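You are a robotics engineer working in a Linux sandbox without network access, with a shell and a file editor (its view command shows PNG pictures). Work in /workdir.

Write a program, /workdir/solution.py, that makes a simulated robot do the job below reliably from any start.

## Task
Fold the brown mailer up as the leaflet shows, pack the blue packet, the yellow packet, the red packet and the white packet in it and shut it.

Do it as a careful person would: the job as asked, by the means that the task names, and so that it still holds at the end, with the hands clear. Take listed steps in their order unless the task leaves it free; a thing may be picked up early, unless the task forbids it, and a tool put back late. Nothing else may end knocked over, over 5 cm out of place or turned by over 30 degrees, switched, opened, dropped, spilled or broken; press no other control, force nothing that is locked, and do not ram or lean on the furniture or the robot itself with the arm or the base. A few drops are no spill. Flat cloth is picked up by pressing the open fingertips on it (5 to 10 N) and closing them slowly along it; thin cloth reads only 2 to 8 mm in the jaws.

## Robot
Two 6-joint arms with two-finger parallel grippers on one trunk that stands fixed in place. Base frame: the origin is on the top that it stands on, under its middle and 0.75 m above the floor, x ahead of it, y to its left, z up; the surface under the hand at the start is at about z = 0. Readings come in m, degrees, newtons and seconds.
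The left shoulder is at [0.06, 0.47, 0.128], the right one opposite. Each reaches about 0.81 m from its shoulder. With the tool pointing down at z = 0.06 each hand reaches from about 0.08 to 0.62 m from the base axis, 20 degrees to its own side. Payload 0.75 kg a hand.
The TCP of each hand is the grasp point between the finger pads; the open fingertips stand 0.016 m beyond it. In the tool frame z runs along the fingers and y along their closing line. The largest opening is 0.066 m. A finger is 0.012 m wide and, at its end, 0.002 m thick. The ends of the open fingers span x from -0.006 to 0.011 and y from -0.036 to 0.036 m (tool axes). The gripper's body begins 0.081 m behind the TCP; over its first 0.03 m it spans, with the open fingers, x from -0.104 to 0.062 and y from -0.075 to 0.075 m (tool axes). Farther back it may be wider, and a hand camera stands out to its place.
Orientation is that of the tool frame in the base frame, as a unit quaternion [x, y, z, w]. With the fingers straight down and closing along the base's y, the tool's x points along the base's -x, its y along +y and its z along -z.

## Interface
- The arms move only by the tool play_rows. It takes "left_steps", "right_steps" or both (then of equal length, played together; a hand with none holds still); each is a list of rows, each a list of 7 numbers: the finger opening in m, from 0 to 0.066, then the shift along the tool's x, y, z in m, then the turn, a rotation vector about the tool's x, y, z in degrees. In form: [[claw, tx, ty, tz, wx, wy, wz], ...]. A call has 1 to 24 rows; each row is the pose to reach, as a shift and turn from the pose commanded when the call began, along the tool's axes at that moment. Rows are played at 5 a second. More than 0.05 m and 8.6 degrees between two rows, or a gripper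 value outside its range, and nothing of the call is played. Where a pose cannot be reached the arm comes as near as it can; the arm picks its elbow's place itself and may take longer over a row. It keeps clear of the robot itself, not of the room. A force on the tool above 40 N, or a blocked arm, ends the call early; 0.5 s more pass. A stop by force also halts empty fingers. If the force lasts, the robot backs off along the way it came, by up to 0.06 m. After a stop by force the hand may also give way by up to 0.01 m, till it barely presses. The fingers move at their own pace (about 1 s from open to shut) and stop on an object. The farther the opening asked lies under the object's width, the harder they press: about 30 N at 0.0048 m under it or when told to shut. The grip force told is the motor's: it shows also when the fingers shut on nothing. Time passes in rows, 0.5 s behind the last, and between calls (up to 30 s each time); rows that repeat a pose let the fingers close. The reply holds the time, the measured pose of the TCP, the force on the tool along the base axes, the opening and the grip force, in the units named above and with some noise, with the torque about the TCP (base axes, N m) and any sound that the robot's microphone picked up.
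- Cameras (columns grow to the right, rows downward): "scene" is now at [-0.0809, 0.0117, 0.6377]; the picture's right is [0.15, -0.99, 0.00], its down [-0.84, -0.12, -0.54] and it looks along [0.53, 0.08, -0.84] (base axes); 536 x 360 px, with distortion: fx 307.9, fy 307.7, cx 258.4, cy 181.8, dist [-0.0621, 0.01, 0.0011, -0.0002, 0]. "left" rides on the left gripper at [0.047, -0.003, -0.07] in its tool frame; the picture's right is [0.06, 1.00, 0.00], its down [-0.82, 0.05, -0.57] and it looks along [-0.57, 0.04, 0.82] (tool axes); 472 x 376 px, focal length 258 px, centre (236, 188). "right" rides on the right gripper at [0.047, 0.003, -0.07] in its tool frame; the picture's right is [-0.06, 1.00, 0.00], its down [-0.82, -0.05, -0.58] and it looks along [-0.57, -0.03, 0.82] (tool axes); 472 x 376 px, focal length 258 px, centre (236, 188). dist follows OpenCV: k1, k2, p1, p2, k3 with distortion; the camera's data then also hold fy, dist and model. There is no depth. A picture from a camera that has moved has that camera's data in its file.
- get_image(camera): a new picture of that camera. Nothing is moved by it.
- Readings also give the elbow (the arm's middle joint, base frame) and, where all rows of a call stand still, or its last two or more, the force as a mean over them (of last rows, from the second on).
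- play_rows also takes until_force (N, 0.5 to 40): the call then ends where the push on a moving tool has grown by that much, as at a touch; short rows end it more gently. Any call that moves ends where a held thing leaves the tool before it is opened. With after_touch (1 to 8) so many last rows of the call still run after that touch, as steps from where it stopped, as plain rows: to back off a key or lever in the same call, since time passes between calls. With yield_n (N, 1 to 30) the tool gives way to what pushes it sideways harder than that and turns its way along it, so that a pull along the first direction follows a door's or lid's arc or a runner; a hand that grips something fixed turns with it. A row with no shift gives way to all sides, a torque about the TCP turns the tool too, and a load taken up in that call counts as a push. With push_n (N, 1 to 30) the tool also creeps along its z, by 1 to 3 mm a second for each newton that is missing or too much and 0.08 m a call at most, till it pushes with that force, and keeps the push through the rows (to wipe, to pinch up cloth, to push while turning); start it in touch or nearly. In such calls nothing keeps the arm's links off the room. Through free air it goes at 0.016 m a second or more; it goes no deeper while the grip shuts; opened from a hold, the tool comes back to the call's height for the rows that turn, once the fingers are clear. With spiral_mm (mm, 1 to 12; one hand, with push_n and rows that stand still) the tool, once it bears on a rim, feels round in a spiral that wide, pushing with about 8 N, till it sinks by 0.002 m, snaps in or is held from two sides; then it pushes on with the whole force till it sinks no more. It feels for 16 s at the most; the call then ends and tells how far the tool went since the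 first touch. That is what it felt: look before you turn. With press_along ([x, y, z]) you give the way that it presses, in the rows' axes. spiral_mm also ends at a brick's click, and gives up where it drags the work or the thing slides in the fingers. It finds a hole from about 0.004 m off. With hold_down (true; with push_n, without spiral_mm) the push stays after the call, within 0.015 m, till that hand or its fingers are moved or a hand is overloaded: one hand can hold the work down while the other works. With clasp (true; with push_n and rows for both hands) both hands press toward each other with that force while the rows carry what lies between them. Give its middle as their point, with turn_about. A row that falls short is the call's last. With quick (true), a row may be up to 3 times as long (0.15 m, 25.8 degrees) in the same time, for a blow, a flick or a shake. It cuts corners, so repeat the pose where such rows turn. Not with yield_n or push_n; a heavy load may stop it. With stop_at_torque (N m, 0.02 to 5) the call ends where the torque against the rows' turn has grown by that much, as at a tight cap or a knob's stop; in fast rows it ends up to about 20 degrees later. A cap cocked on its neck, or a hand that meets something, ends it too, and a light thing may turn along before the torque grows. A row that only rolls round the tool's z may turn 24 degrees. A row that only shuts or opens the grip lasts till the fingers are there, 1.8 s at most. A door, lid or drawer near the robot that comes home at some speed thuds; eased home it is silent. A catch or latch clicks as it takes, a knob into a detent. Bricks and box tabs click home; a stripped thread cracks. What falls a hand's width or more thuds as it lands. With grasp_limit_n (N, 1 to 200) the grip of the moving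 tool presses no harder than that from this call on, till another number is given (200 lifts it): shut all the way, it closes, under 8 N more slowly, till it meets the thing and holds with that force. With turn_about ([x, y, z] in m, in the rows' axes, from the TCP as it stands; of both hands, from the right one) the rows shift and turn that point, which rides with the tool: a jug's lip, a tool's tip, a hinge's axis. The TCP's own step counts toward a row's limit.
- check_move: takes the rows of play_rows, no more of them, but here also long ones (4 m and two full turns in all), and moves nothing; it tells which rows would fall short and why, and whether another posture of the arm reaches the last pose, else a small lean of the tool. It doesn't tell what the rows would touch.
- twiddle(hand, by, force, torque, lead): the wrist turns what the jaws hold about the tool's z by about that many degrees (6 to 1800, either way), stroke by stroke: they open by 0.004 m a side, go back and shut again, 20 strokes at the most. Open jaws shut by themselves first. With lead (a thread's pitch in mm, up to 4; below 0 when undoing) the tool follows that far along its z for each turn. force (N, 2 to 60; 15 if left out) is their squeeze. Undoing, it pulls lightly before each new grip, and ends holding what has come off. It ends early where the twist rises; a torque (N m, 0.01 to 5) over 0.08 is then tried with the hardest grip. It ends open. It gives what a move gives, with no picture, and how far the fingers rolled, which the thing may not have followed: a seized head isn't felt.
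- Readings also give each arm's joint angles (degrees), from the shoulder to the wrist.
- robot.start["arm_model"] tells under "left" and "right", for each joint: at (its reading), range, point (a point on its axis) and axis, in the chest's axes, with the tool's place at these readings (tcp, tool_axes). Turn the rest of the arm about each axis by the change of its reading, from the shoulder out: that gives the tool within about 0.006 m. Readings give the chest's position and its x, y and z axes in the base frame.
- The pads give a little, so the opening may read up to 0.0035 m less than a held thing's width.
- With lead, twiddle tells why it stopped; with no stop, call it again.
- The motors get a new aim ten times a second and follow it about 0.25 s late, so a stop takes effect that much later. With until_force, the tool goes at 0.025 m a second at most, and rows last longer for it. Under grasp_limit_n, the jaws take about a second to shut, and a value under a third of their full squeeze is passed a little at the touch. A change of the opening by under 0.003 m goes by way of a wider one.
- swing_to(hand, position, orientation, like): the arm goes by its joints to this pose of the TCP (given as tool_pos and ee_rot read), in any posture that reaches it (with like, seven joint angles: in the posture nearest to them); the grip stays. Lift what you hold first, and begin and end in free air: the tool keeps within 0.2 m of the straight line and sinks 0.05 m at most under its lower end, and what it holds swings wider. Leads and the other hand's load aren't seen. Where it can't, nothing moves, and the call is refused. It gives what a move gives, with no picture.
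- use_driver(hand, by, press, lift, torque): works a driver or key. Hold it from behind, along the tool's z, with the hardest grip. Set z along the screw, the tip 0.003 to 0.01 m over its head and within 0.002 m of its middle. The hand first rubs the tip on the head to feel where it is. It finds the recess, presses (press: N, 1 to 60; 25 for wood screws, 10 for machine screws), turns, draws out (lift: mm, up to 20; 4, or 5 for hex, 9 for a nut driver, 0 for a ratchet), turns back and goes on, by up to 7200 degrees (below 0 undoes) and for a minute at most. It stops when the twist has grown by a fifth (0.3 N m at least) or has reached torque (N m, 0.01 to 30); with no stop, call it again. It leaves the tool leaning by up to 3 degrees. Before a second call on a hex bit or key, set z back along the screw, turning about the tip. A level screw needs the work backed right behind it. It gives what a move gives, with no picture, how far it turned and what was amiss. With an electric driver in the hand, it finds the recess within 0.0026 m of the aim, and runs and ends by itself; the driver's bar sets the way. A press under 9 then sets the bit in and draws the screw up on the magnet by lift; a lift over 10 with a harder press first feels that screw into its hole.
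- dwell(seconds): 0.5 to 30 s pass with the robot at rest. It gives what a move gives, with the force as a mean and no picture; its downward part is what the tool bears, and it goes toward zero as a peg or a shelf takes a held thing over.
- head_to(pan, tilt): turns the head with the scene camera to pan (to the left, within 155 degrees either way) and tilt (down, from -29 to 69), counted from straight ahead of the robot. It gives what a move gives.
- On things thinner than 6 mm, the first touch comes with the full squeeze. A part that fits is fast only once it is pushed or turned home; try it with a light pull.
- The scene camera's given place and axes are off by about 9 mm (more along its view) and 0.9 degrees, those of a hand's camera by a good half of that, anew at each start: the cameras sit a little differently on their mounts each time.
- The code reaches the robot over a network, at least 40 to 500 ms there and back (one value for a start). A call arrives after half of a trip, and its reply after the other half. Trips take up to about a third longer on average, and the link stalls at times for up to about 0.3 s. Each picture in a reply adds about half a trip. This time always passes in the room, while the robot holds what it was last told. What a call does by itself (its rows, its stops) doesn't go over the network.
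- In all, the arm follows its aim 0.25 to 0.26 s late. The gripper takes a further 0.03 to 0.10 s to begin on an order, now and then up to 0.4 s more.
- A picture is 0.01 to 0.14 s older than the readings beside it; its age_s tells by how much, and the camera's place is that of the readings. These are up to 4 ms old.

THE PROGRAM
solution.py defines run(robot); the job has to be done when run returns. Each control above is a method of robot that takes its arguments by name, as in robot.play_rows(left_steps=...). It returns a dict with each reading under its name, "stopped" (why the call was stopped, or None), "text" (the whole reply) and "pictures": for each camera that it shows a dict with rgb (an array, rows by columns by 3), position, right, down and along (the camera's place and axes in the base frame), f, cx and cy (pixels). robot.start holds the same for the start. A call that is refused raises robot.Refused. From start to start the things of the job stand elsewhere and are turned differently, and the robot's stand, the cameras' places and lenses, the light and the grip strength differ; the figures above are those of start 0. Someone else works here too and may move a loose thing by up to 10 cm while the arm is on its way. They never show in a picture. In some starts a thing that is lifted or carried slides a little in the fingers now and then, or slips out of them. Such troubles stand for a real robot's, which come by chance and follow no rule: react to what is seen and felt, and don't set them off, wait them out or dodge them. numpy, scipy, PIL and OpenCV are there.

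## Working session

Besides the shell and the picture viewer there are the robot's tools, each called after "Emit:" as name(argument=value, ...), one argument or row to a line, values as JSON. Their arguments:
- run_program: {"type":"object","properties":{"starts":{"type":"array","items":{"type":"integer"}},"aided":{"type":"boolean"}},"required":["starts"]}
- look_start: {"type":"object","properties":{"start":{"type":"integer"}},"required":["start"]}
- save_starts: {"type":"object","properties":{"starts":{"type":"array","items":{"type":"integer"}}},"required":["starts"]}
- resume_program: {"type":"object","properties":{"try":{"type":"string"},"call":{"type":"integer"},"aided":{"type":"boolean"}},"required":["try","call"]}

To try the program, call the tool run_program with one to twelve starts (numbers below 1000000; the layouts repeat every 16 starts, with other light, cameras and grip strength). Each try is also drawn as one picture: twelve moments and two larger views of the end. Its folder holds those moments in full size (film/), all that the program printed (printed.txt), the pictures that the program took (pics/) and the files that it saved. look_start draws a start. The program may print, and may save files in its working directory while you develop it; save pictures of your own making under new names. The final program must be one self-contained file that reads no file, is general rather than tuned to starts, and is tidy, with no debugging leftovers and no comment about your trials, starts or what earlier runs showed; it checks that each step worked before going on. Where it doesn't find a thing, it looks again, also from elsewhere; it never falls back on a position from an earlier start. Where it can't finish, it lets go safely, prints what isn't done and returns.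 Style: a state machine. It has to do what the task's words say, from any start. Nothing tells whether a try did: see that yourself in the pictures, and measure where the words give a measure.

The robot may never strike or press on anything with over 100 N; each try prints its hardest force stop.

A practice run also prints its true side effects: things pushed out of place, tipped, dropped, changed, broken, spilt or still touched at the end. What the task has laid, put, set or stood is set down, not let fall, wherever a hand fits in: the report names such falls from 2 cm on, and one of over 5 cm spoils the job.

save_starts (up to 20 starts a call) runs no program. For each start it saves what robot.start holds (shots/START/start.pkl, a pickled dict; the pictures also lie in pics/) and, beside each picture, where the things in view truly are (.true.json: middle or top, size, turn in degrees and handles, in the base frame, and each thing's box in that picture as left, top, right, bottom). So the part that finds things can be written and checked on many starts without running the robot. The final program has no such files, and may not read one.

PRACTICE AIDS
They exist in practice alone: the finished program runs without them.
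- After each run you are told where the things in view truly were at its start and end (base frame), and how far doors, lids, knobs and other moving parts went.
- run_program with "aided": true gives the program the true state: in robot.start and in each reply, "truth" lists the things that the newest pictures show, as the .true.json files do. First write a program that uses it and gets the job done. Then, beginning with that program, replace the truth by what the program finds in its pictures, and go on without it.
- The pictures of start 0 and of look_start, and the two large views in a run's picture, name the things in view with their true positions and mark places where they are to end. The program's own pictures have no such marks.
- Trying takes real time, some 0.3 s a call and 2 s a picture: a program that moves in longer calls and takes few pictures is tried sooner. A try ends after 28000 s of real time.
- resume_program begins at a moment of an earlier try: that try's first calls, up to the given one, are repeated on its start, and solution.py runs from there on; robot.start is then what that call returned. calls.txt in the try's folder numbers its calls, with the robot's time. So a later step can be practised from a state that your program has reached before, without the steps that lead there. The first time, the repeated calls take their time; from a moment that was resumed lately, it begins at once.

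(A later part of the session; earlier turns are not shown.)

```bash
cd /workdir; cat src/f_lid.py src/m_job.py
```

```text
# ---------------------------------------------------------------- the lid

WALL, LID, WING_CREASE = 62.9, 129.6, 96.8


def lid_frame(wall, lid):
    """At the lid's hinge: y runs along the lid and z out of its inner face."""
    return wall_frame(1, wall) @ frame(Y * WALL, X * lid)


def fold_wing(rig, box, side, hinge):
    """Sweeps the wing round with one finger and pinches it against the lid, so that it stays square."""
    def fingers(u, ahead, gap, push=0 * Z):
        lid = box @ hinge
        return Step(lid @ rot(X, -90) @ tool(side, (u, gap / 2 - ahead, 64), 180, 70, 180), gap, lid[:3, :3] @ (push * (side, 1, 1)))

    def sweep(angle, load=1):
        u, _, ahead = at(rot(Y, -angle), (np.interp(angle, (50, 140), (47, 40)), 0, -3))
        ahead += load * np.interp(angle, (0, 15, 70, 120), (8, 15, 12, 2))
        push = load * np.interp(angle, (60, 120, 160), (2.2, 3, 0)) * rot(Y, -angle)[:3, 2]
        return fingers(WING_CREASE + u, ahead, ahead + np.interp(angle, (60, 110, 180), (9, 3, -1)), push)

    arm = hand_at(rig, side)
    travel(rig, arm, fingers(185, -18, 14).pose, 14, 120)
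    rig.move(arm, fingers(143, -18, 14), *[sweep(a) for a in np.linspace(0, 45, 4)], speed=80)
    rig.move(arm, *[sweep(a) for a in np.linspace(60, 120, 5)], speed=80)
    rig.move(arm, *[sweep(a) for a in np.linspace(130, 180, 6)], WAIT, speed=60)
    rig.move(arm, *[sweep(a, 0) for a in np.linspace(165, 85, 6)], fingers(165, 40, 48))


def crease_flap(rig, box, hinge, start):
    """Takes the tuck flap in the left hand and bends it forward."""
    def hold(angle):
        return box @ hinge @ rot(X, -angle / 30) @ frame(Y * LID, X * (angle - 90)) @ tool(-1, (30, 0, 14), 180, 35, 180)

    arm = rig.left
    travel(rig, arm, backed(hold(start), 85), 50, 280)
    rig.move(arm, hold(start), Step(None, 0), WAIT, WAIT)
    require(0.8 < arm.width < 6, 'the left hand missed the tuck flap')
    rig.move(arm, *[hold(a) for a in np.linspace(start + 10, 120, 12)], twist=5)
    rig.move(arm, *[hold(a) for a in (100, 80, 60)])
    withdraw(rig, arm, 80, 30)


def back_up(rig, box, wall):
    """Sets the right fingertips behind the back wall, so that the mailer cannot slide away."""
    pose = box @ tool(1, at(wall_frame(1, wall), (55, 42, -5)), 212, 54, 184)
    away = frame(8 * box[:3, 1]) @ pose
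    travel(rig, rig.right, frame(100 * box[:3, 0] + 50 * Z) @ away, SHUT, 100)
    rig.move(rig.right, away)
    rig.move(rig.right, pose, speed=40)


# The lid's and the flap's angle, and how far the hand that leads them leans forward.
TUCK = np.array([(2, 80, 16), (14, 90, 22), (26, 96, 27), (38, 101, 30), (50, 106, 34), (60, 108, 40), (72, 105, 48)])


def tuck_flap(rig, box, wall, lid, flap):
    """One finger bends the flap and leads it into the box; the other keeps the lid from staying behind."""
    def fingers(lid, flap, tilt, off=0, force=3):
        F = lid_frame(np.interp(lid, (2, 26), (wall, 90)), lid) @ frame(Y * LID, X * flap)
        pose = frame(at(F, (-35, 35 + lid / 18, -2.5 - off)), X * tilt) @ tool(-1, (0, 22, 0), 180, 20, 180)
        return Step(box @ pose, 44, force * (box @ F)[:3, 2])

    arm = rig.left
    first = [np.interp(lid, TUCK[:, 0], column) for column in TUCK.T]
    travel(rig, arm, fingers(lid, flap, first[2] - 6, 45).pose, 44, 260)
    rig.move(arm, fingers(lid, flap, first[2] - 6, 0, 0))
    for stage in [first, *TUCK[TUCK[:, 0] > first[0]]]:
        rig.move(arm, fingers(*stage), speed=60)


def press_lid(rig, box):
    """Takes the leading finger off the flap and pushes the lid home with the one that lies on it."""
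    def finger(lid, tilt, gap, force=2):
        pose = frame(at(lid_frame(90, lid), (-35, 104, -2)), X * tilt) @ tool(-1, (0, -gap / 2, 0), 180, 20, 180)
        return Step(box @ pose, gap, -Z * force)

    rig.move(rig.left, finger(74, 34, 44), finger(76, 20, 44), finger(79, 15, OPEN), speed=50, twist=4)
    rig.move(rig.left, finger(84, 15, OPEN), finger(90, 15, OPEN), finger(91, 15, OPEN, 6), WAIT, speed=25)
    rig.move(rig.left, raised(rig.left.goal, 70))


# ---------------------------------------------------------------- the job

SPREAD_PLACE = flat(125, 195, -70)   # where the flat blank fits between the arms and the leaflet
FRONT_PLACE = flat(250, 120, -81)    # where the right wrist can follow the front wall
WORK_AREA = (GROUND[..., 0] < 480) & (GROUND[..., 1] < 440) | (GROUND[..., 1] < 200)
PARKING = {'left': (440, 470, 0), 'right': (260, -50, 0)}
INSIDE = np.array([90, 60])
TRIES = 6


def footprint(places, margin):
    """The part of the table that the flat blank covers at any of these places, with a margin."""
    right = np.vstack(RIGHT_OUTLINE)
    outline = np.pad(np.vstack([right, right[::-1] * [-1, 1]]), ((0, 0), (0, 1)))
    covered = np.zeros(GROUND.shape[:2], np.uint8)
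    for place in places:
        cv2.fillPoly(covered, [np.int32([cell_of(point)[::-1] for point in at(place, outline)])], 1)
    return grown(covered > 0, margin)


def near(place, goal, distance, angle):
    change = inv(goal) @ place
    return np.linalg.norm(change[:3, 3]) < distance and abs(heading(change[:3, 0])) < angle


class Job:
    """The state machine. Each state does what is left of its step, checks it and returns the next state.
    A state that runs into trouble is entered again once the hands have let go."""

    def __init__(self, robot):
        self.robot, self.rig = robot, Rig(robot)
        self.survey = self.room = self.mailer = self.site = None
        self.packed = {}

    def run(self):
        state, failures = self.find_things, Counter()
        while state:
            try:
                state = state()
            except (Trouble, self.robot.Refused) as trouble:
                step = state.__name__.replace('_', ' ')
                print(f'{step}: {trouble}')
                failures[step] += 1
                self.let_go()
                if failures[step] >= TRIES:
                    print(f'Not done: "{step}" and the steps after it. Packed: {", ".join(self.packed) or "nothing"}.')
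                    return
        print('The mailer is folded, packed and shut.')

    def let_go(self):
        """Puts back a packet that is held, frees both hands and takes them away."""
        rig = self.rig
        for side in (1, -1) * 2:
            arm = hand_at(rig, side)
            with suppress(Trouble, self.robot.Refused):
                if arm.load is not None and arm.width > 34:
                    rig.move(arm, above(arm.goal, 90))
                    retire(rig, self.mailer.box, side)
                    put(rig, arm, arm.load[0])
                arm.load = None
                if not near(arm.goal, REST[arm.hand], 20, 20):
                    withdraw(rig, arm, 80, min(arm.width + 20, OPEN) if arm.width > 1.2 else None)
                    retire(rig, flat(*self.mailer.box[:2, 3], -90) if self.mailer else SPREAD_PLACE, side)

    def scene(self, pan=25):
        self.robot.head_to(pan=pan, tilt=60)
        return self.rig.look('scene')

    def locate_blank(self):
        for pan in (25, 50, 0):
            view = self.scene(pan)
            place = find_blank(view)
            if place is not None:
                self.survey.new_place(place)
                if self.survey.add(view):
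                    self.survey.solve()
                    self.robot.head_to(pan=25, tilt=60)
                    self.mailer = Mailer(self.rig, self.survey.place)
                    return self.mailer.box
        raise Trouble('the flat mailer is not to be seen')

    def locate_packets(self, colours):
        packets = {}
        for pan in (25, 55, -20):
            packets = {**find_packets(self.scene(pan)), **packets}
            if set(colours) <= set(packets):
                break
        self.robot.head_to(pan=25, tilt=60)
        for hand, x, y in (('left', 520, 330), ('left', 330, 520), ('left', 230, 250), ('right', 280, -90), ('right', 120, -90)):
            if not set(colours) <= set(packets):
                arm = self.rig.arms[hand]
                travel(self.rig, arm, raised(lookout(arm, flat(x, y, 0)), 110), OPEN)
                packets = {**find_packets(self.rig.look(hand)), **find_packets(self.rig.look('scene')), **packets}
                travel(self.rig, arm, REST[hand])
        for colour in colours:
            require(colour in packets, f'the {colour} packet is not to be seen')
        return {colour: packets[colour] for colour in colours}

    def hand_for(self, place):
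        left, right = (easiest(arm, self.room, place, ALL_HOLDS)[0] for arm in self.rig.arms.values())
        return self.rig.left if left <= max(right, 90) else self.rig.right

    def park(self, colour, place, taken):
        """Moves a packet to free mat outside the taken area, if possible where the left hand can easily take it up."""
        rig, room, arm = self.rig, self.room, self.hand_for(place)
        view = rig.look('scene')
        own = np.linalg.norm(GROUND - place[:3, 3], axis=2) < 55
        spots = GROUND[~grown(~bare_mat(view) & ~own, 52) & ~taken]
        spots = spots[np.argsort(np.linalg.norm(spots - PARKING[arm.hand], axis=1))]
        pick(rig, arm, room, colour, place, ALL_HOLDS)
        _, hold = arm.load
        next_holds = [level._replace(tilt=tilt) for level in LEVEL_HOLDS for tilt in ((0,) if arm is rig.left else (14, 28, 41))]
        for limit, spot, turn in itertools.product((45, np.inf), spots[:1500:15], (0, 35, -35, 70, -70)):
            goal = flat(*spot[:2], heading(spot - SHOULDER['left']) + turn)
            goal = min(goal, goal @ rot(Z, 180), key=lambda goal: effort(arm, room, goal, hold))
            if effort(arm, room, goal, hold) < 120 and all(
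                    easiest(rig.left, room, frame(x * X) @ goal, next_holds)[0] <= limit for x in (12, -12)):
                return put(rig, arm, goal)
        raise Trouble(f'there is no free place for the {colour} packet')

    def clear(self, area, taken):
        """Parks all packets that lie in the area, first those that the left hand can take."""
        for _ in range(3 * len(COLOURS)):
            packets = [entry for entry in self.locate_packets(COLOURS).items() if area[cell_of(entry[1][:3, 3])]]
            if not packets:
                return
            self.park(*max(packets, key=lambda entry: (self.hand_for(entry[1]) is self.rig.left, entry[1][1, 3])), taken)
        raise Trouble('the packets are still in the way')

    def bring(self, grip, goal):
        """Carries the mailer to the goal with this grip on it, and keeps hold of it."""
        mailer = self.mailer
        grip.settle(mailer.look())
        for _ in range(3):
            if not near(mailer.box, goal, 9, 3.5):
                mailer.box = blend(mailer.box, goal, 0.6)
                grip.carry(goal)
                grip.settle(mailer.look())
                require(grip.arm.width > 0.9, 'the mailer slipped out of the fingers')
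        require(near(mailer.box, goal, 18, 7), 'the mailer did not follow the hand')
        return grip

    def take_by_flap(self, goal):
        return self.bring(hold_flap(self.rig, self.mailer.box, self.mailer.hinge), goal)

    def take_by_side(self, side):
        return self.bring(hold_side(self.rig, self.mailer.box, side), self.site)

    def is_curled(self, side):
        return self.mailer.angles['top', side] + self.mailer.angles['inner', side] > 50

    def is_lifted(self, side):
        return self.mailer.angles['outer', side] >= (20 if self.is_curled(side) else 30)

    def curl_side(self, side):
        mailer, curled = self.mailer, self.is_curled(side)
        mailer.angles.update({('top', side): 45, ('inner', side): 55})
        curl_side(self.rig, mailer.box, side, curled)

    def lock_side(self, side):
        pinch_side(self.rig, self.mailer.box, side)
        seat_side(self.rig, self.mailer.box, side)
        require('click' in self.rig.heard, 'the tabs did not click into the floor')
        self.rig.heard = ''
        self.mailer.lock(side)
        retire(self.rig, self.mailer.box, side)

    def fold_wing(self, side):
        rig, mailer, wing = self.rig, self.mailer, ('wing', side)
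        mailer.recheck(wing)
        if mailer.angles[wing] < 78:
            wall = self.take_by_side(-side)
            fold_wing(rig, mailer.box, side, mailer.hinge)
            retire(rig, mailer.box, side)
            wall.release()
            mailer.look({wing: 90})
        require(mailer.angles[wing] >= 78, 'a wing of the lid does not stay folded')

    def note_packed(self, guesses=()):
        """Notes which packets lie in the mailer, and where."""
        box = self.mailer.look()
        for colour, place in find_packets(self.rig.look('scene'), [box @ guess for guess in guesses], PACKET[2]).items():
            if np.all(np.abs(at(inv(box), place[:3, 3])[:2]) < INSIDE):
                self.packed[colour] = inv(box) @ place

    def lid_is_shut(self):
        rig, mailer = self.rig, self.mailer
        mailer.inspect(view_side(rig, mailer.box, -1, 200), {name: mailer.angles[name] for name in ('lid', 'flap')})
        travel(rig, rig.left, REST['left'])
        return mailer.angles['back'] + mailer.angles['lid'] > 175

    # The states, in their order.

    def find_things(self):
        rig = self.rig
        for arm in rig.arms.values():
            rig.swing(arm, REST[arm.hand])
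        self.survey = Survey(rig)
        self.locate_blank()
        survey_arms(rig, self.survey)
        self.room = Room(self.scene(10))
        self.site = flat(np.clip(at(self.room.leaflet, LEAFLET * (-.3, -.5, 0))[0] - 182, 224, 235), 82, -90)
        return self.spread_blank

    def spread_blank(self):
        for _ in range(4):
            place = self.locate_blank()
            if near(place, SPREAD_PLACE, 20, 6):
                return self.clear_work_area
            sweep = [blend(place, SPREAD_PLACE, t) for t in np.linspace(0, 1, 30)]
            self.clear(footprint(sweep, 50), footprint(sweep, 62) | grown(WORK_AREA, 12) & (GROUND[..., 1] > 20))
            place = self.mailer.look()
            facing = near(place, SPREAD_PLACE, np.inf, 120)
            slots = SlotGrip(self.rig, place, 1 if facing else -1)
            slots.slide(blend(place, SPREAD_PLACE, 1 if facing else 0.5))
            slots.release()
            travel(self.rig, self.rig.left, REST['left'], level=90)
        raise Trouble('the blank does not follow the hand')

    def clear_work_area(self):
        place = self.locate_blank()
        survey_arms(self.rig, self.survey)
        self.clear(WORK_AREA, footprint([place], 62) | grown(WORK_AREA, 12) & (GROUND[..., 1] > 20))
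        return self.raise_back_wall

    def raise_back_wall(self):
        rig, mailer = self.rig, self.mailer
        mailer.recheck('back')
        start = mailer.angles['back']
        if start > 66:
            return self.raise_front_wall
        slots = SlotGrip(rig, mailer.box, 1)
        slots.slide(SPREAD_PLACE)
        box = mailer.look()
        slots.settle(box)
        if start < 25:
            get_under_ear(rig, slots, 1, 18)
        else:
            reach_ear(rig, box, 1, start)
        slots.bear(3)
        grasp_ear(rig, box, 1, start)
        roll_wall(rig, box, 1, start, 62)
        roll_wall(rig, box, 1, 62, 45, load=0)
        slots.release()
        press(rig, rig.left, box @ tool(-1, (-35, -50, CARD), 110, 25, -70))
        roll_wall(rig, box, 1, 45, 125, down=8)
        rig.move(rig.left, WAIT, box @ tool(-1, (-10, -125, 60), 110, 15, -70), box @ tool(-1, (130, -220, 150), 110, 0, -90))
        roll_wall(rig, box, 1, 125, 146, down=8)
        let_ear_go(rig, box, 1)
        retire(rig, box, -1)
        mailer.look({'back': 73})
        require(mailer.angles['back'] > 62, 'the back wall does not stay up')
        return self.raise_front_wall

    def raise_front_wall(self):
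        rig, mailer = self.rig, self.mailer
        mailer.recheck('front')
        start = mailer.angles['front']
        flap = self.take_by_flap(FRONT_PLACE)
        if start < 25:
            get_under_ear(rig, flap, -1, 32)
        else:
            reach_ear(rig, flap.box, -1, start)
        flap.bear(4)
        grasp_ear(rig, flap.box, -1, start)
        flap.release()
        hold_floor(rig, mailer.look(), -1, 20, 22)
        box = mailer.look()
        rig.move(rig.right, Step(None, 14), WAIT)
        grasp_ear(rig, box, -1, start, reach=12)
        roll_wall(rig, box, -1, start, 60)
        roll_wall(rig, box, -1, 60, 146)
        let_ear_go(rig, box, -1)
        leave_floor(rig, box, -1)
        mailer.look({'front': 75})
        require(mailer.angles['front'] > 58, 'the front wall does not stay up')
        return self.fold_ears

    def fold_ears(self):
        rig, mailer = self.rig, self.mailer
        if not near(mailer.look(), self.site, 18, 7):
            self.take_by_flap(self.site).release()
        for side in (1, -1):
            ears = {(wall + ' ear', side): (wall, end) for wall, end in (('front', -1), ('back', 1))
                    if mailer.angles[wall + ' ear', side] < 68}
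            if ears:
                hold_floor(rig, mailer.look(), -side)
                box = mailer.look()
                for wall, end in ears.values():
                    fold_ear(rig, box, side, end, np.clip(mailer.angles[wall], 62, 74))
                mailer.inspect(view_side(rig, box, side, 110), {'back': 62, **dict.fromkeys(ears, 88)})
                retire(rig, box, side)
                leave_floor(rig, box, -side)
                require(all(mailer.angles[ear] >= 68 for ear in ears), 'an ear does not stay folded')
        return self.roll_right_wall

    def roll_right_wall(self):
        rig, mailer, outer = self.rig, self.mailer, ('outer', 1)
        if outer in mailer.fixed:
            return self.roll_left_wall
        mailer.recheck(outer, ('top', 1), ('inner', 1))
        if not self.is_lifted(1):
            flap = self.take_by_flap(self.site)
            get_under_side(rig, flap, 1)
            flap.bear(3)
            flap.release()
            hold_floor(rig, mailer.look({outer: 8}), -1)
            raise_side(rig, mailer.look(), 1)
            leave_floor(rig, mailer.box, -1)
            mailer.look({outer: 45})
            require(self.is_lifted(1), 'the right wall was not lifted')
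        box = mailer.box
        press_ears(rig, box)
        for wall, roll in ((86, 0), (88, 7), (90, 13), (93, 18)):
            rig.move(rig.left, *[ear_rods(box, 0, wall, roll / 3, 9, roll)] * 2)
            mailer.look({'back': 85, 'front': 85})
            if mailer.angles['back'] > 84.5:
                break
        require(mailer.angles['back'] > 82, 'the back wall did not come upright')
        self.curl_side(1)
        rig.move(rig.left, *[ear_rods(box, 0, wall - 4, 0, 6, roll)] * 2, speed=30)
        self.lock_side(1)
        rig.move(rig.left, raised(rig.left.goal, 40))
        retire(rig, box, -1)
        return self.roll_left_wall

    def roll_left_wall(self):
        rig, mailer, outer = self.rig, self.mailer, ('outer', -1)
        if outer in mailer.fixed:
            return self.pack
        mailer.recheck(outer, ('top', -1), ('inner', -1))
        wall = self.take_by_side(1)
        if not self.is_lifted(-1):
            square_ears(rig, mailer.box)
            get_under_side(rig, wall, -1)
            wall.bear(6)
            raise_side(rig, mailer.look({outer: 8}), -1)
            mailer.look({outer: 45})
            require(self.is_lifted(-1), 'the left wall was not lifted')
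        self.curl_side(-1)
        self.lock_side(-1)
        wall.release()
        return self.pack

    def pack(self):
        rig = self.rig
        self.note_packed()
        while len(self.packed) < len(COLOURS):
            packets = self.locate_packets([colour for colour in COLOURS if colour not in self.packed])
            colour, place = min(packets.items(), key=lambda entry: entry[1][0, 3])
            hold = LEVEL_HOLDS[int(place[:3, 0] @ (place[:3, 3] - SHOULDER['left']) < 0)]
            if effort(rig.left, self.room, place, hold) > 60:
                self.park(colour, place, grown(WORK_AREA, 12))
                continue
            pick(rig, rig.left, self.room, colour, place, LEVEL_HOLDS)
            u, back, height = free_seat(list(self.packed.values()))
            stow(rig, self.mailer.box, u, back, height)
            self.note_packed([flat(u, 34 if back else -20, 0)])
            require(colour in self.packed, f'the {colour} packet is not in the mailer')
        return self.fold_left_wing

    def fold_left_wing(self):
        self.fold_wing(-1)
        return self.fold_tuck_flap

    def fold_tuck_flap(self):
        rig, mailer = self.rig, self.mailer
        mailer.recheck('flap')
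        if mailer.angles['flap'] < 34:
            wall = self.take_by_side(1)
            crease_flap(rig, mailer.box, mailer.hinge, mailer.angles['flap'])
            retire(rig, mailer.box, -1)
            wall.release()
            mailer.look({'flap': 57})
        require(mailer.angles['flap'] >= 34, 'the tuck flap does not stay folded')
        return self.fold_right_wing

    def fold_right_wing(self):
        self.fold_wing(1)
        return self.shut_lid

    def shut_lid(self):
        rig, mailer = self.rig, self.mailer
        if mailer.angles['lid'] > 10 and self.lid_is_shut():
            return None
        back_up(rig, mailer.look(), mailer.angles['back'])
        box = mailer.look()
        wall, lid, flap = (mailer.angles[name] for name in ('back', 'lid', 'flap'))
        mailer.angles.update(back=90, lid=90, flap=88)
        if lid < 68:
            tuck_flap(rig, box, wall, lid, flap)
        else:
            travel(rig, rig.left, box @ tool(-1, (35, -50, 160), 180, 20, 180), 44)
        press_lid(rig, box)
        rig.move(rig.right, frame(box[:3, :3] @ (100, 8, 50)) @ rig.right.goal)
        retire(rig, box, 1)
        require(self.lid_is_shut(), 'the lid does not stay shut')
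        return None


def run(robot):
    Job(robot).run()
```

```bash
cd /workdir; cat src/a_arm.py src/b_model.py src/c_moves.py
```

```text
import itertools
import re
from collections import Counter, namedtuple
from contextlib import suppress

import cv2
import numpy as np
from scipy.optimize import least_squares
from scipy.spatial.transform import Rotation

# ---------------------------------------------------------------- geometry
# Lengths are in mm and angles in degrees; a frame is a 4 x 4 matrix.

HANDS = ('left', 'right')
X, Y, Z = np.eye(3)


def sin(a):
    return np.sin(np.radians(a))


def cos(a):
    return np.cos(np.radians(a))


def heading(v):
    return float(np.degrees(np.arctan2(v[1], v[0])))


def wrap(a, period=360):
    return (a + period / 2) % period - period / 2


def unit(v):
    return v / (np.linalg.norm(v, axis=-1, keepdims=True) + 1e-12)


def frame(shift=(0, 0, 0), turn=(0, 0, 0)):
    T = np.eye(4)
    T[:3, :3] = cv2.Rodrigues(np.radians(np.array(turn, float)))[0]
    T[:3, 3] = shift
    return T


def rot(axis, angle):
    return frame(turn=axis * angle)


def flat(x, y, yaw):
    return frame((x, y, 0), Z * yaw)


def inv(T):
    return np.linalg.inv(T)


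def at(T, points):
    return np.asarray(points, float) @ T[:3, :3].T + T[:3, 3]


def turn_of(T):
    return Rotation.from_matrix(T[:3, :3]).as_rotvec(degrees=True)


def blend(A, B, t):
    T = A @ frame(turn=turn_of(inv(A) @ B) * t)
    T[:3, 3] = A[:3, 3] + (B[:3, 3] - A[:3, 3]) * t
    return T


# ---------------------------------------------------------------- arms

UPPER_ARM, FOREARM, WRIST_TO_TIP, TCP_TO_TIP, ELBOW_CRANK = 305.9, 300.0, 215.7, 16.0, 11.22
SHOULDER = {'left': np.array([60, 470, 128.]), 'right': np.array([60, -470, 128.])}
MIRROR = {'left': np.array([-1, 1, 1, -1, 1, -1]), 'right': np.ones(6)}
STIFFNESS = np.array([1150, 5000, 4500, 1300, 1800, 400.])  # N mm per degree
OPEN, SHUT, FULL_SQUEEZE = 66.0, 1.0, 200

# A pose is that of the point midway between the fingertips; push is the force to exert there.
Step = namedtuple('Step', 'pose gap push', defaults=(None, (0, 0, 0)))


def links(hand, q):
    """Frames after each joint; the last one is that of the fingertips."""
    waist = frame(SHOULDER[hand], Z * q[0])
    upper = waist @ rot(Y, q[1] + ELBOW_CRANK)
    fore = upper @ frame(Z * UPPER_ARM, Y * (q[2] - ELBOW_CRANK - 90))
    roll = fore @ frame(X * FOREARM, X * q[3])
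    pitch = roll @ rot(Y, q[4])
    return waist, upper, fore, roll, pitch, pitch @ frame(X * WRIST_TO_TIP, X * q[5]) @ rot(Y, 90)


def forward(hand, q):
    return links(hand, q)[-1]


def inverse(hand, T):
    """Joint angles for a pose, elbow up and wrist bent down; None beyond reach."""
    w = at(T, -Z * WRIST_TO_TIP) - SHOULDER[hand]
    a, b, d = UPPER_ARM, FOREARM, np.linalg.norm(w)
    if d > a + b - 0.5:
        return None
    lean = np.arctan2(np.hypot(w[0], w[1]), w[2]) - np.arccos((a * a + d * d - b * b) / (2 * a * d))
    shoulder = np.degrees(lean) - ELBOW_CRANK
    elbow = 180 + ELBOW_CRANK - np.degrees(np.arccos((a * a + b * b - d * d) / (2 * a * b)))
    W = (rot(Z, heading(w)) @ rot(Y, shoulder + elbow - 90)).T @ T @ rot(Y, -90)
    wrist = np.arctan2(W[1, 0], -W[2, 0]), np.arccos(np.clip(W[0, 0], -1, 1)), np.arctan2(W[0, 1], W[0, 2])
    return np.array([heading(w), shoulder, elbow, *np.degrees(wrist)])


def joint_axes(hand, q):
    """Each joint's axis, and the fingertips' velocity per radian of it."""
    frames = links(hand, q)
    axes = np.array([F[:3, k] for F, k in zip(frames, (2, 1, 1, 0, 1, 2))])
    return axes, np.cross(axes, frames[-1][:3, 3] - [F[:3, 3] for F in frames])


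def droop(hand, q, way):
    """How far each joint rests from its aim, by gravity and by friction against the way it moves."""
    axes, _ = joint_axes(hand, q)
    tool = axes @ np.cross(axes[5], -Z)
    upper, fore = sin(q[1] + ELBOW_CRANK), cos(q[1] + q[2] - 90)
    rising = np.array([-.14, -.78 + .28 * upper + .87 * fore, -.49 + .58 * fore + .05 * tool[2],
                       -.18 + .51 * tool[3], -.23 + .17 * tool[4], -.24])
    falling = np.array([.14, .27 + 1.45 * upper + .8 * fore + .29 * tool[1], .03 + .98 * fore + .09 * tool[2],
                        .18 + .51 * tool[3], .23 + .17 * tool[4], .24])
    return (rising + falling) / 2 + way * (rising - falling) / 2


def rows_between(A, B, stride, twist):
    change = inv(A) @ B
    return int(max(np.linalg.norm(change[:3, 3]) / stride, np.linalg.norm(turn_of(change)) / twist)) + 1


class Trouble(Exception):
    """A step did not work out."""


class Arm:
    """One arm: its calibration, where it is, and the pose that the robot was last told."""

    def __init__(self, hand, reply):
        self.hand, self.squeeze = hand, FULL_SQUEEZE
        self.load = None  # while it holds a packet: where that lay, and the hold on it
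        self.offsets, self.shift, self.mount_error = np.zeros(6), np.zeros(3), np.zeros(6)
        self.read(reply)
        self.gap = min(self.width + 0.1, OPEN)
        self.mount = inv(self.reported) @ camera_frame(reply['pictures'][hand])
        self.resync()

    def read(self, reply):
        h = self.hand
        self.reported = frame(1000 * np.array(reply[h + '_tool_pos']),
                              Rotation.from_quat(reply[h + '_ee_rot']).as_rotvec(degrees=True)) @ frame(Z * TCP_TO_TIP)
        self.q = np.delete(reply[h + '_joint angles'], 2) * MIRROR[h]
        rest = self.reported[:3, 3] - forward(h, self.q)[:3, 3]
        self.q += np.degrees(np.linalg.pinv(joint_axes(h, self.q)[1].T) @ rest)
        self.force = np.array(reply.get(h + '_mean force', reply[h + '_force']))
        self.width = 1000 * reply[h + '_grip_width']

    def resync(self):
        self.told, self.way = self.reported, np.zeros(6)
        self.goal, self.goal_q, self.push = self.pose, self.q.copy(), np.zeros(3)

    def true_pose(self, q):
        return frame(self.shift) @ forward(self.hand, q + self.offsets)

    def joints_for(self, pose):
        q = inverse(self.hand, frame(-self.shift) @ pose)
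        return None if q is None else q - self.offsets

    def reaches(self, pose):
        q = self.joints_for(pose)
        return q is not None and np.all(q > [-170, -100, 32, -170, 12, -168]) and np.all(q < [170, 67, 174, 170, 122, 168])

    @property
    def pose(self):
        return self.true_pose(self.q)

    @property
    def tip(self):
        return self.pose[:3, 3]

    @property
    def camera(self):
        return self.pose @ self.mount @ frame(self.mount_error[:3], self.mount_error[3:])

    def calibrate(self, values):
        self.offsets, self.shift, self.mount_error = values[:6], values[6:9], values[9:]
        self.goal = self.true_pose(self.goal_q)

    def way_to(self, pose):
        """Poses on a straight line to the given one, but round the arm's own foot, that turn the way the wrist can."""
        q = self.joints_for(pose)
        if q is None:
            raise Trouble(f'the {self.hand} hand cannot reach {np.round(pose[:3, 3])}')
        leans, rolls = [], []
        for T, joints in ((self.goal, self.goal_q), (pose, q)):
            leans.append(unit(np.cross(T[:3, 2], Z)) * np.degrees(np.arccos(np.clip(-T[2, 2], -1, 1))))
            near = joints[0] - joints[3] - joints[5]
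            rolls.append(near + wrap(heading(-(frame(turn=-leans[-1]) @ T)[:3, 0]) - near))
        points, leans, rolls = (np.linspace(*ends, 5) for ends in ((self.goal[:3, 3], pose[:3, 3]), leans, rolls))
        outward = (points - SHOULDER[self.hand]) * (1, 1, 0)
        radii = np.linalg.norm(outward, axis=1, keepdims=True)
        points += unit(outward) * np.maximum(min(*radii[0], *radii[-1], 200) - radii, 0)
        return [frame(point, tilt) @ lean(roll, 0) for point, tilt, roll in zip(points, leans, rolls)][1:]

    def subdivide(self, steps, stride, twist):
        """The path through the steps, cut into rows."""
        rows, last = [], Step(self.goal, self.gap, self.push)
        for step in steps:
            step = step if isinstance(step, Step) else Step(step)
            pace = OPEN if step.pose is None or np.array_equal(step.pose, last.pose) else 14
            step = Step(last.pose if step.pose is None else step.pose,
                        last.gap if step.gap is None else step.gap, np.array(step.push, float))
            n = max(rows_between(last.pose, step.pose, stride, twist),
                    abs(step.gap - last.gap) / pace, np.linalg.norm(step.push - last.push) / 8)
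            for t in np.linspace(0, 1, int(np.ceil(n)) + 1)[1:]:
                rows.append(Step(blend(last.pose, step.pose, t), last.gap + (step.gap - last.gap) * t,
                                 last.push + (step.push - last.push) * t))
            last = step
        return rows

    def aim(self, step):
        """The pose to tell the robot so that the fingertips truly get to the step."""
        q = self.joints_for(step.pose)
        if q is None:
            raise Trouble(f'the {self.hand} hand cannot reach {np.round(step.pose[:3, 3])}')
        self.way = np.clip(self.way + (q - self.goal_q) / 0.1, -1, 1)
        self.goal, self.gap, self.push, self.goal_q = *step, q
        strain = joint_axes(self.hand, q)[1] @ step.push / STIFFNESS
        return forward(self.hand, q - droop(self.hand, q, self.way) + strain)

    def row(self, aim, gap):
        tcp = frame(-Z * TCP_TO_TIP)
        change = inv(self.told @ tcp) @ aim @ tcp
        return [float(v) for v in (np.clip(gap, 0, OPEN) / 1000, *change[:3, 3] / 1000, *turn_of(change))]


def camera_frame(picture):
    T = frame(1000 * np.array(picture['position']))
    T[:3, :3] = Rotation.from_matrix(np.column_stack([picture[k] for k in ('right', 'down', 'along')])).as_matrix()
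    return T


class Rig:
    """The robot, driven in true fingertip poses."""

    def __init__(self, robot):
        self.robot = robot
        self.left, self.right = (Arm(h, robot.start) for h in HANDS)
        self.arms = {'left': self.left, 'right': self.right}
        self.head_error = np.zeros(6)
        self.gains = dict.fromkeys(('scene', *HANDS), np.ones(3))
        self.heard = ''

    def take(self, reply):
        for arm in self.arms.values():
            arm.read(reply)
        self.heard += reply['text']

    def swing(self, arm, pose=None):
        """Goes to the pose by the joints, which also ends any doubt about what the robot was told."""
        if pose is not None:
            arm.told = arm.aim(Step(pose, arm.gap, np.zeros(3)))
        self.take(self.robot.swing_to(hand=arm.hand, position=(at(arm.told, -Z * TCP_TO_TIP) / 1000).tolist(),
                                      orientation=Rotation.from_matrix(arm.told[:3, :3]).as_quat().tolist(),
                                      like=np.insert(arm.goal_q * MIRROR[arm.hand], 2, 0).tolist()))

    def move(self, arm, *steps, **options):
        return self.play({arm: steps}, **options)

    def play(self, paths, speed=130, twist=6.0, carrying=False, squeeze=FULL_SQUEEZE):
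        """Moves the arms along their paths together."""
        options = {'grasp_limit_n': squeeze} if any(arm.squeeze != squeeze for arm in paths) else {}
        steps = [arm.subdivide(path, speed / 5, twist) for arm, path in paths.items()]
        rows, last = [], [arm.told for arm in paths]
        for k in range(max(map(len, steps))):
            now = [path[min(k, len(path) - 1)] for path in steps]
            aims = [arm.aim(step) for arm, step in zip(paths, now)]
            parts = max(rows_between(a, b, 46, 8.4) for a, b in zip(last, aims))
            rows += [[(blend(a, b, (i + 1) / parts), step.gap) for a, b, step in zip(last, aims, now)] for i in range(parts)]
            last = aims
        while rows:
            call = dict(zip(paths, zip(*rows[:24])))
            reply = self.robot.play_rows(**{arm.hand + '_steps': [arm.row(*r) for r in call[arm]] for arm in paths}, **options)
            self.take(reply)
            for arm in paths:
                arm.squeeze = squeeze
            trouble = reply['stopped'] or 'out of reach' in reply['text'] and 'a pose was out of reach'
            slip = re.search(r'row (\d+).*left the tool', trouble or '')
            if trouble and (carrying or not slip):
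                for arm in paths:
                    arm.resync()
                for arm in self.arms.values():
                    self.swing(arm, arm.pose if arm in paths else None)
                raise Trouble(trouble)
            done = min(int(slip[1]) if slip else 24, len(rows))
            for arm, (aim, _) in zip(paths, rows[done - 1]):
                arm.told = aim
            for arm in self.arms.values() if slip else ():
                self.swing(arm)
            rows = rows[done:]

    def look(self, camera):
        picture = self.robot.get_image(camera=camera)['pictures'][camera]
        picture = dict(picture, name=camera, gain=self.gains[camera])
        if camera == 'scene':
            return View(picture, camera_frame(picture) @ frame(self.head_error[:3], self.head_error[3:]))
        arm = self.arms[camera]
        return View(picture, arm.camera, arm)


def lean(azimuth, tilt, roll=0):
    """Fingers pointing down, then tilted toward the azimuth; with no roll they close along a level line."""
    return rot(Z, azimuth) @ rot(Y, 180 - tilt) @ rot(Z, roll)


def grip(point, turn, across=0):
    """The pose that has the point at the fingertips, so far along their closing line."""
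    return frame(point) @ turn @ frame((-3, -across, 0))


# ---------------------------------------------------------------- the mailer
# Its frame: origin under the middle of the floor, x to the right wall, y to the lid.
# side is 1 for its right and -1 for its left; end is 1 for its back and -1 for its front.

CARD = 3.0
Panel = namedtuple('Panel', 'parent pivot axis outline')


def mailer_panels():
    def both(half):
        return half + [(-x, y) for x, y in half[::-1]]

    panels = {
        'floor': Panel(None, None, None, both([(108, -66.5), (108, 66.5)])),
        'front': Panel('floor', -66.5 * Y, -X, both([(4, -119), (9, -123), (11, -129.3), (104, -129.3), (104, -66.5)])),
        'back': Panel('floor', 66.5 * Y, X, both([(104, 66.5), (104, 129.4)])),
        'lid': Panel('back', 129.4 * Y, X, both([(96.8, 129.4), (96.8, 259)])),
        'flap': Panel('lid', 259 * Y, X, both([(93, 259), (93, 298), (87.7, 310.7), (75, 316)]))}
    ear = [(104.7, 69.5), (167.5, 73), (167.5, 114), (143, 126), (104.7, 128)]
    for side in (1, -1):
        for name, parent, outline in (
                ('front ear', 'front', [(x, -y) for x, y in ear]), ('back ear', 'back', ear),
                ('outer', 'floor', [(108, -67.5), (171, -67.5), (171, 67.5), (108, 67.5)]),
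                ('top', ('outer', side), [(171, -64.2), (177.7, -64), (177.7, 64), (171, 64.2)]),
                ('inner', ('top', side), [(177.7, -64), (239, -61.3), (239, 61.3), (177.7, 64)]),
                ('wing', 'lid', [(96.8, 134), (114, 140), (132, 156), (152, 188), (152, 235), (96.8, 252.5)])):
            panels[name, side] = Panel(parent, side * outline[0][0] * X, -side * Y, [(side * x, y) for x, y in outline])
    return panels


PANELS = mailer_panels()


def panel_frames(box, angles):
    """For each panel, the frame that takes its points in the flat blank to where they are."""
    frames = {'floor': box}
    for name, panel in list(PANELS.items())[1:]:
        pivot = panel.pivot + Z * CARD / 2
        frames[name] = frames[panel.parent] @ frame(pivot, panel.axis * angles.get(name, 0)) @ frame(-pivot)
    return frames


# ---------------------------------------------------------------- plain moves

WAIT = Step(None)
REST = {'left': grip((290, 430, 200), lean(-20, 0)), 'right': grip((260, -250, 200), lean(45, 0))}
SURVEY_POSES = {
    'left': [((240, 330, 170), -60, 0, 0), ((290, 280, 130), -130, 14, -30), ((330, 230, 150), 180, 12, -25),
             ((250, 150, 110), -60, 22, -45), ((230, 230, 140), 40, 14, 0), ((200, 300, 100), -10, 18, 0)],
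    'right': [((230, -20, 170), 75, 22, 0), ((260, 50, 120), 105, 20, -35), ((190, 20, 90), 70, 5, -35),
              ((250, -10, 110), 45, 18, 45), ((220, 110, 110), 75, 35, 15), ((220, -150, 130), 95, 12, 0)]}


def require(condition, complaint):
    if not condition:
        raise Trouble(complaint)


def raised(pose, height):
    return frame(Z * height) @ pose


def above(pose, level):
    return raised(pose, max(level - pose[2, 3], 0))


def backed(pose, distance):
    return pose @ frame(-Z * distance)


def hand_at(rig, side):
    return rig.right if side > 0 else rig.left


def tool(side, point, azimuth, tilt, housing, across=0):
    """A pose at the mailer's right side or its mirror image: the fingers lean to the azimuth, and the gripper's
    large housing stands out toward the heading given for it."""
    mirror = 0 if side > 0 else 180
    return grip(np.multiply(point, (side, 1, 1)), lean(mirror + side * azimuth, tilt, side * (azimuth - housing)), side * across)


def travel(rig, arm, pose, gap=None, level=0):
    """Goes up to the level and then straight to the pose."""
    if arm.goal[2, 3] < level - 1:
        rig.move(arm, above(arm.goal, level), speed=200)
    rig.move(arm, *[Step(p, gap) for p in arm.way_to(pose)], speed=220, twist=8)


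def hover(rig, arm, pose, gap, level):
    """Goes up to the level, across, and down to just above the pose."""
    travel(rig, arm, above(pose, level), gap, level)
    rig.move(arm, raised(pose, 10), speed=200)


def trim(rig, arm):
    """Makes up for what the arm has come to rest off its goal."""
    goal = arm.goal[:3, 3]
    for _ in range(2):
        if np.linalg.norm(goal - arm.tip) > 3:
            rig.move(arm, frame(np.clip(0.6 * (goal - arm.tip), -4, 4)) @ arm.goal)


def feel_down(rig, arm, pose):
    """Lowers the fingertips until they bear on something; returns how far above the pose that is."""
    rig.move(arm, raised(pose, 1), speed=40)
    for depth in range(1, 13, 2):
        before = arm.tip[2]
        if arm.force[2] < 14:
            rig.move(arm, raised(pose, -depth))
        if before - arm.tip[2] < 1:
            return arm.tip[2] - pose[2, 3]
    raise Trouble('the fingertips found nothing to bear on')


def press(rig, arm, pose, level=60, force=24):
    """Sets the shut fingertips down at the pose and leaves them pressing there."""
    hover(rig, arm, pose, SHUT, level)
    feel_down(rig, arm, pose)
    for _ in range(5):
        if arm.force[2] > force - 3:
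            return
        rig.move(arm, Step(None, None, arm.push - Z * min(force - arm.force[2], 12) * 0.8))


def withdraw(rig, arm, distance, gap=None):
    """Backs out along the fingers."""
    rig.move(arm, Step(None, gap), WAIT, backed(arm.goal, distance))


def retire(rig, box, side):
    """Takes a hand that is free of the mailer to its place of rest: round the lid, or over it where that is tight."""
    arm = hand_at(rig, side)
    short = 190 - side * at(inv(box), arm.tip)[0]
    if short > 0 and side < 0 and box[1, 3] > 160:
        travel(rig, arm, above(REST[arm.hand], 280), level=280)
    elif short > 0:
        rig.move(arm, frame(side * short * box[:3, 0]) @ arm.goal, speed=200)
    travel(rig, arm, REST[arm.hand], level=90)


def survey_arms(rig, survey):
    """Calibrates the arms by pictures of the flat blank from several sides."""
    for hand, arm in rig.arms.items():
        views = []
        for point, *turn in SURVEY_POSES[hand]:
            travel(rig, arm, grip(point, lean(*turn)), OPEN)
            views.append(rig.look(hand))
            if survey.add(views[-1], 60 if survey.count(arm) < 2 else 0) and survey.count(arm) < 4:
                survey.solve()
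        survey.fingers[hand] = views[0], match_fingers(views, arm.mount, arm.width)
        travel(rig, arm, REST[hand])
        require(survey.count(arm) >= 3, f'the {hand} hand did not see enough of the blank')
    require(survey.solve() < 1, 'the pictures of the blank do not agree')
```

```bash
cd /workdir; cat mk.sh why.sh seg.sh out.sh; cat src/y_dev.py; ls; ls -d runs/089* 2>/dev/null | head -20
```

```text
#!/bin/bash
export LC_ALL=C
# mk.sh "python lines" : solution.py = sources + dev logger + settings (RESUME='run/state'; UNTIL='state'; TRIES=n; def main(job))
cat src/[a-y]*.py > solution.py; echo "$1" >> solution.py; python3 -m py_compile solution.py
#!/bin/bash
# why.sh [lines] : states, troubles and the lines before the last-state's first trouble of the newest run
N=$(ls runs | tail -1 | cut -c1-3); for d in $(ls -d runs/${N}_* | sort -t t -k3 -n); do f=$d/out.txt; echo "== $d: $(grep STATE $f | tail -1 | cut -d' ' -f3-5)"; grep -E '^[a-z]|^EXC|^The' $f | cut -c1-${2:-130}; s=$(grep -E '^[a-z].*:' $f | tail -1 | cut -d: -f1); n=$(grep -nE "^$s:|^EXC" $f | head -1 | cut -d: -f1); [ "${1:-8}" != 0 ] && head -n $((${n:-9999}-1)) $f | tail -n ${1:-8} | cut -c1-130; done; date
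#!/bin/bash
# seg.sh RUN FROM TO : lines of out.txt with call numbers in the range
awk -v a=$2 -v b=$3 '{ if ($1 ~ /^[0-9]+$/) n=$1; if (n>=a && n<=b) print }' runs/$1/out.txt | cut -c1-${4:-150}
#!/bin/bash
N=$(ls runs | tail -1 | cut -c1-3); for d in $(ls -d runs/${N}_* | sort -t t -k3 -n); do echo "== $d"; if [ -n "$1" ]; then grep -E "$1" $d/out.txt; else cat $d/out.txt; fi | tail -n ${2:-400} | cut -c1-${3:-220}; done; date


import pickle, sys, os, traceback
np.set_printoptions(suppress=True, precision=1, linewidth=200)
class Logged:
    def __init__(s, robot):
        s._r = robot; s.start = s.last = robot.start; s.Refused = robot.Refused; s.log = [('start', {}, robot.start)]; s.said = s.extra = 0
        s.queue = []
    def __getattr__(s, n):
        def f(**kw):
            r = s.replayed(n) if s.queue else getattr(s._r, n)(**kw); s.log.append((n, kw, r)); s.last = r
            if r.get('stopped'): print('STOP', len(s.log) - 1, r['stopped'])
            for w in ('out of reach', 'click', 'thud'):
                if w in r['text'] and n != 'check_move' and s.said < 8: s.said += w == 'out of reach'; print('TEXT', len(s.log) - 1, [l[:200] for l in r['text'].split('\n') if w in l])
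            return r
        return f
    def replayed(s, n): m, kw, r = s.queue.pop(0); assert m == n, (m, n); s.queue or (print('LIVE'), s._r.get_image(camera='scene')); return r
    def save(s): pickle.dump(s.log, open('log.pkl', 'wb'))
SHOWN = {}
TRUE = {}
def true_angles(r):
    o = {}; T = r.get('truth', []); M = [t for t in T if t['name'] == 'brown mailer']
    for t in T:
        if M and t['name'].endswith(' ear'):
            ax = np.array(t['axis']); end = 1 if 'back' in t['name'] else -1; ax *= -end * (1 if 'right' in t['name'] else -1)
            o['bw' if end > 0 else 'fw'] = round(heading((end * ax @ rot(Z, M[0]['yaw'])[:3, 1], ax[2])))
    for t in T:
        if 'now' in t and 'mailer' in t['name']: o[''.join(w[0] for w in t['name'].split()[2:])] = t['now']
    return o
def angles(r):
    o = ['M%d,%d,%d/%d/%d' % (*[round(1000 * c) for c in t['centre']], t['yaw'], t['tilt']) for t in r.get('truth', []) if t['name'] == 'brown mailer']
    if o == SHOWN.get('M'): o = []
    elif o: SHOWN['M'] = list(o)
    for k, v in sorted(true_angles(r).items()):
        if abs(v - SHOWN.get(k, 0)) > 0.9: SHOWN[k] = v; o.append('%s=%.0f' % (k, v))
    return ' '.join(o)
def show(rig, tag, *arms):
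    print(len(rig.robot.log) - 1, tag, *['%s e%.0f,%.0f,%.0f F%.0f,%.0f,%.0f w%.1f' % (a.hand[0], *a.tip - a.goal[:3, 3], *a.force, a.width) for a in arms], angles(rig.robot.last))
import inspect, time
STATES = 'find_things spread_blank clear_work_area raise_back_wall raise_front_wall fold_ears roll_right_wall roll_left_wall pack fold_left_wing fold_tuck_flap fold_right_wing shut_lid'.split()
class Halt(Exception): pass
def short(n): return {'front': 'fw', 'back': 'bw', 'lid': 'l', 'flap': 'tf'}[n] if isinstance(n, str) else ' rl'[n[1]] + {'front ear': 'fe', 'back ear': 'be', 'outer': 'ow', 'top': 'wt', 'inner': 'iw', 'wing': 'lw'}[n[0]]
def xyz(T): return np.r_[T[:2, 3], heading(T[:3, 0])]
def true_thing(robot, name):
    for n, kw, r in robot.log[::-1]:
        for t in r.get('truth', []):
            if t['name'] == name: return flat(1000 * t['centre'][0], 1000 * t['centre'][1], t['yaw'])
class P(pickle.Pickler):
    def persistent_id(s, o): return 'r' if isinstance(o, Logged) else o.__name__ if isinstance(o, type) and globals().get(o.__name__) is o and o.__name__ not in ('Counter',) else None
class U(pickle.Unpickler):
    def persistent_load(s, i): return s.robot if i == 'r' else globals()[i]
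def instrument(L, until):
    play, look = Rig.play, Mailer.look
    def play2(rig, paths, *a, **k):
        try: play(rig, paths, *a, **k)
        finally:
            f = sys._getframe(1); names = []
            while f and len(names) < 4: names.append(f.f_code.co_name); f = f.f_back
            names = [n for n in names if n != 'move']; show(rig, ' .' + '<'.join(names[:2] if names[0] in ('travel', 'withdraw', '__init__', 'carry', 'hover') else names[:1]), *paths)
    def look2(m, *a, **k):
        try: return look(m, *a, **k)
        finally:
            T, A = true_thing(L, "brown mailer"), {k: v for n, kw, r in L.log for k, v in true_angles(r).items()}
            print(len(L.log) - 1, 'LOOK', sys._getframe(1).f_code.co_name, 'q%d' % getattr(m, 'quality', 0), '%d,%d,%d' % tuple(xyz(m.box)), '' if T is None else 'err %.1f,%.1f,%.1f' % tuple(wrap(xyz(m.box) - xyz(T))),
                  *['%s=%.0f' % (short(n), v) + ('(%.0f)' % A[short(n)] if short(n) in A else '') for n, v in m.angles.items() if (abs(v - A.get(short(n), v)) > (2 if n in ('back', 'lid') else 7) if A else abs(v) > 5 and n not in m.fixed)])
    insp = Mailer.inspect
    def insp2(m, view, expected):
        insp(m, view, expected); A = {k: v for n, kw, r in L.log for k, v in true_angles(r).items()}
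        print(len(L.log) - 1, 'INSPECT', *['%s=%.0f(%.0f)' % (short(n), m.angles[n], A.get(short(n), -1)) for n in expected])
    Rig.play, Mailer.look, Mailer.inspect = play2, look2, insp2
    for name in STATES:
        def wrapped(job, name=name, f=getattr(Job, name), count=Counter()):
            call = len(L.log) - 1 + L.extra; count[name] += 1; tag = name + (str(count[name]) if count[name] > 1 else '')
            P(open(tag + '.st', 'wb')).dump((job, call)); SHOWN.clear(); print(len(L.log) - 1, 'STATE', tag, 'call', call, angles(L.last))
            if name == until: raise Halt
            return f(job)
        wrapped.__name__ = name; setattr(Job, name, wrapped)
def run(robot):
    L = Logged(robot); sys.stdout = open('out.txt', 'w', buffering=1); instrument(L, UNTIL)
    try:
        if RESUME:
            u = U(open('/workdir/runs/' + RESUME + '.st', 'rb')); u.robot = L; job, call = u.load()
            old = pickle.load(open('/workdir/runs/' + RESUME.split('/')[0] + '/log.pkl', 'rb')); L.log = old[:call + 1]; L.last = L.log[-1][2]; L.queue = old[call + 1:UPTO + 1]
            if not hasattr(job.rig, 'gains'): job.packed = {}; job.rig.gains = {(v.arm.hand if v.arm else 'scene'): CARD_COLOUR / np.median(sample(v.picture['rgb'], m.pixels - 6 * m.normals), 0) for v, _, m in job.survey.sightings}
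            job.find_things = getattr(job, RESUME.split('/')[1].rstrip('0123456789'))
        else: job = Job(L)
        main(job) if 'main' in globals() else job.run()
    except Halt: pass
    except Exception as e: print('EXC', repr(e), [(f.name, f.lineno) for f in traceback.extract_tb(e.__traceback__)][1:])
    finally:
        SHOWN.clear(); B = true_thing(L, 'brown mailer')
        print('END', angles(L.last), *['%s %d,%d,%d' % (c[0], *xyz(inv(B) @ true_thing(L, c + ' packet'))) for c in COLOURS if B is not None and true_thing(L, c + ' packet') is not None]); L.save()
Arm.squeeze = 200
RESUME = UNTIL = None; UPTO = 0
__pycache__
a.txt
an1.py
an10.py
an11.py
an2.py
an3.py
an4.py
an5.py
an6.py
an7.py
an8.py
an9.py
b.py
b.txt
base.py
crop.py
dev.py
dry.py
e.py
e1.py
ed.py
end.sh
ex
geo.py
last.sh
live.sh
mk.sh
mont.py
o1.py
o2.py
o3.py
o4.py
o5.py
opt.py
out.sh
ov.py
pics
pk.py
plan.py
plot.py
pnp.pkl
runs
seg.sh
shots
solution.py
src
src_073
src_080
src_089
src_old
start0
t1.py
t13.py
t1a.txt
t1b.txt
t2.py
t3.py
tab.py
tg.py
tk.py
tp.py
tp2.py
tr.py
tv.py
txt.py
v
v.png
v1.py
v2.py
vis.py
why.sh
runs/089_start14
runs/089_start15
runs/089_start17
runs/089_start19
runs/089_start20
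runs/089_start22
runs/089_start23
runs/089_start24
runs/089_start25
runs/089_start26
runs/089_start29
runs/089_start43
```

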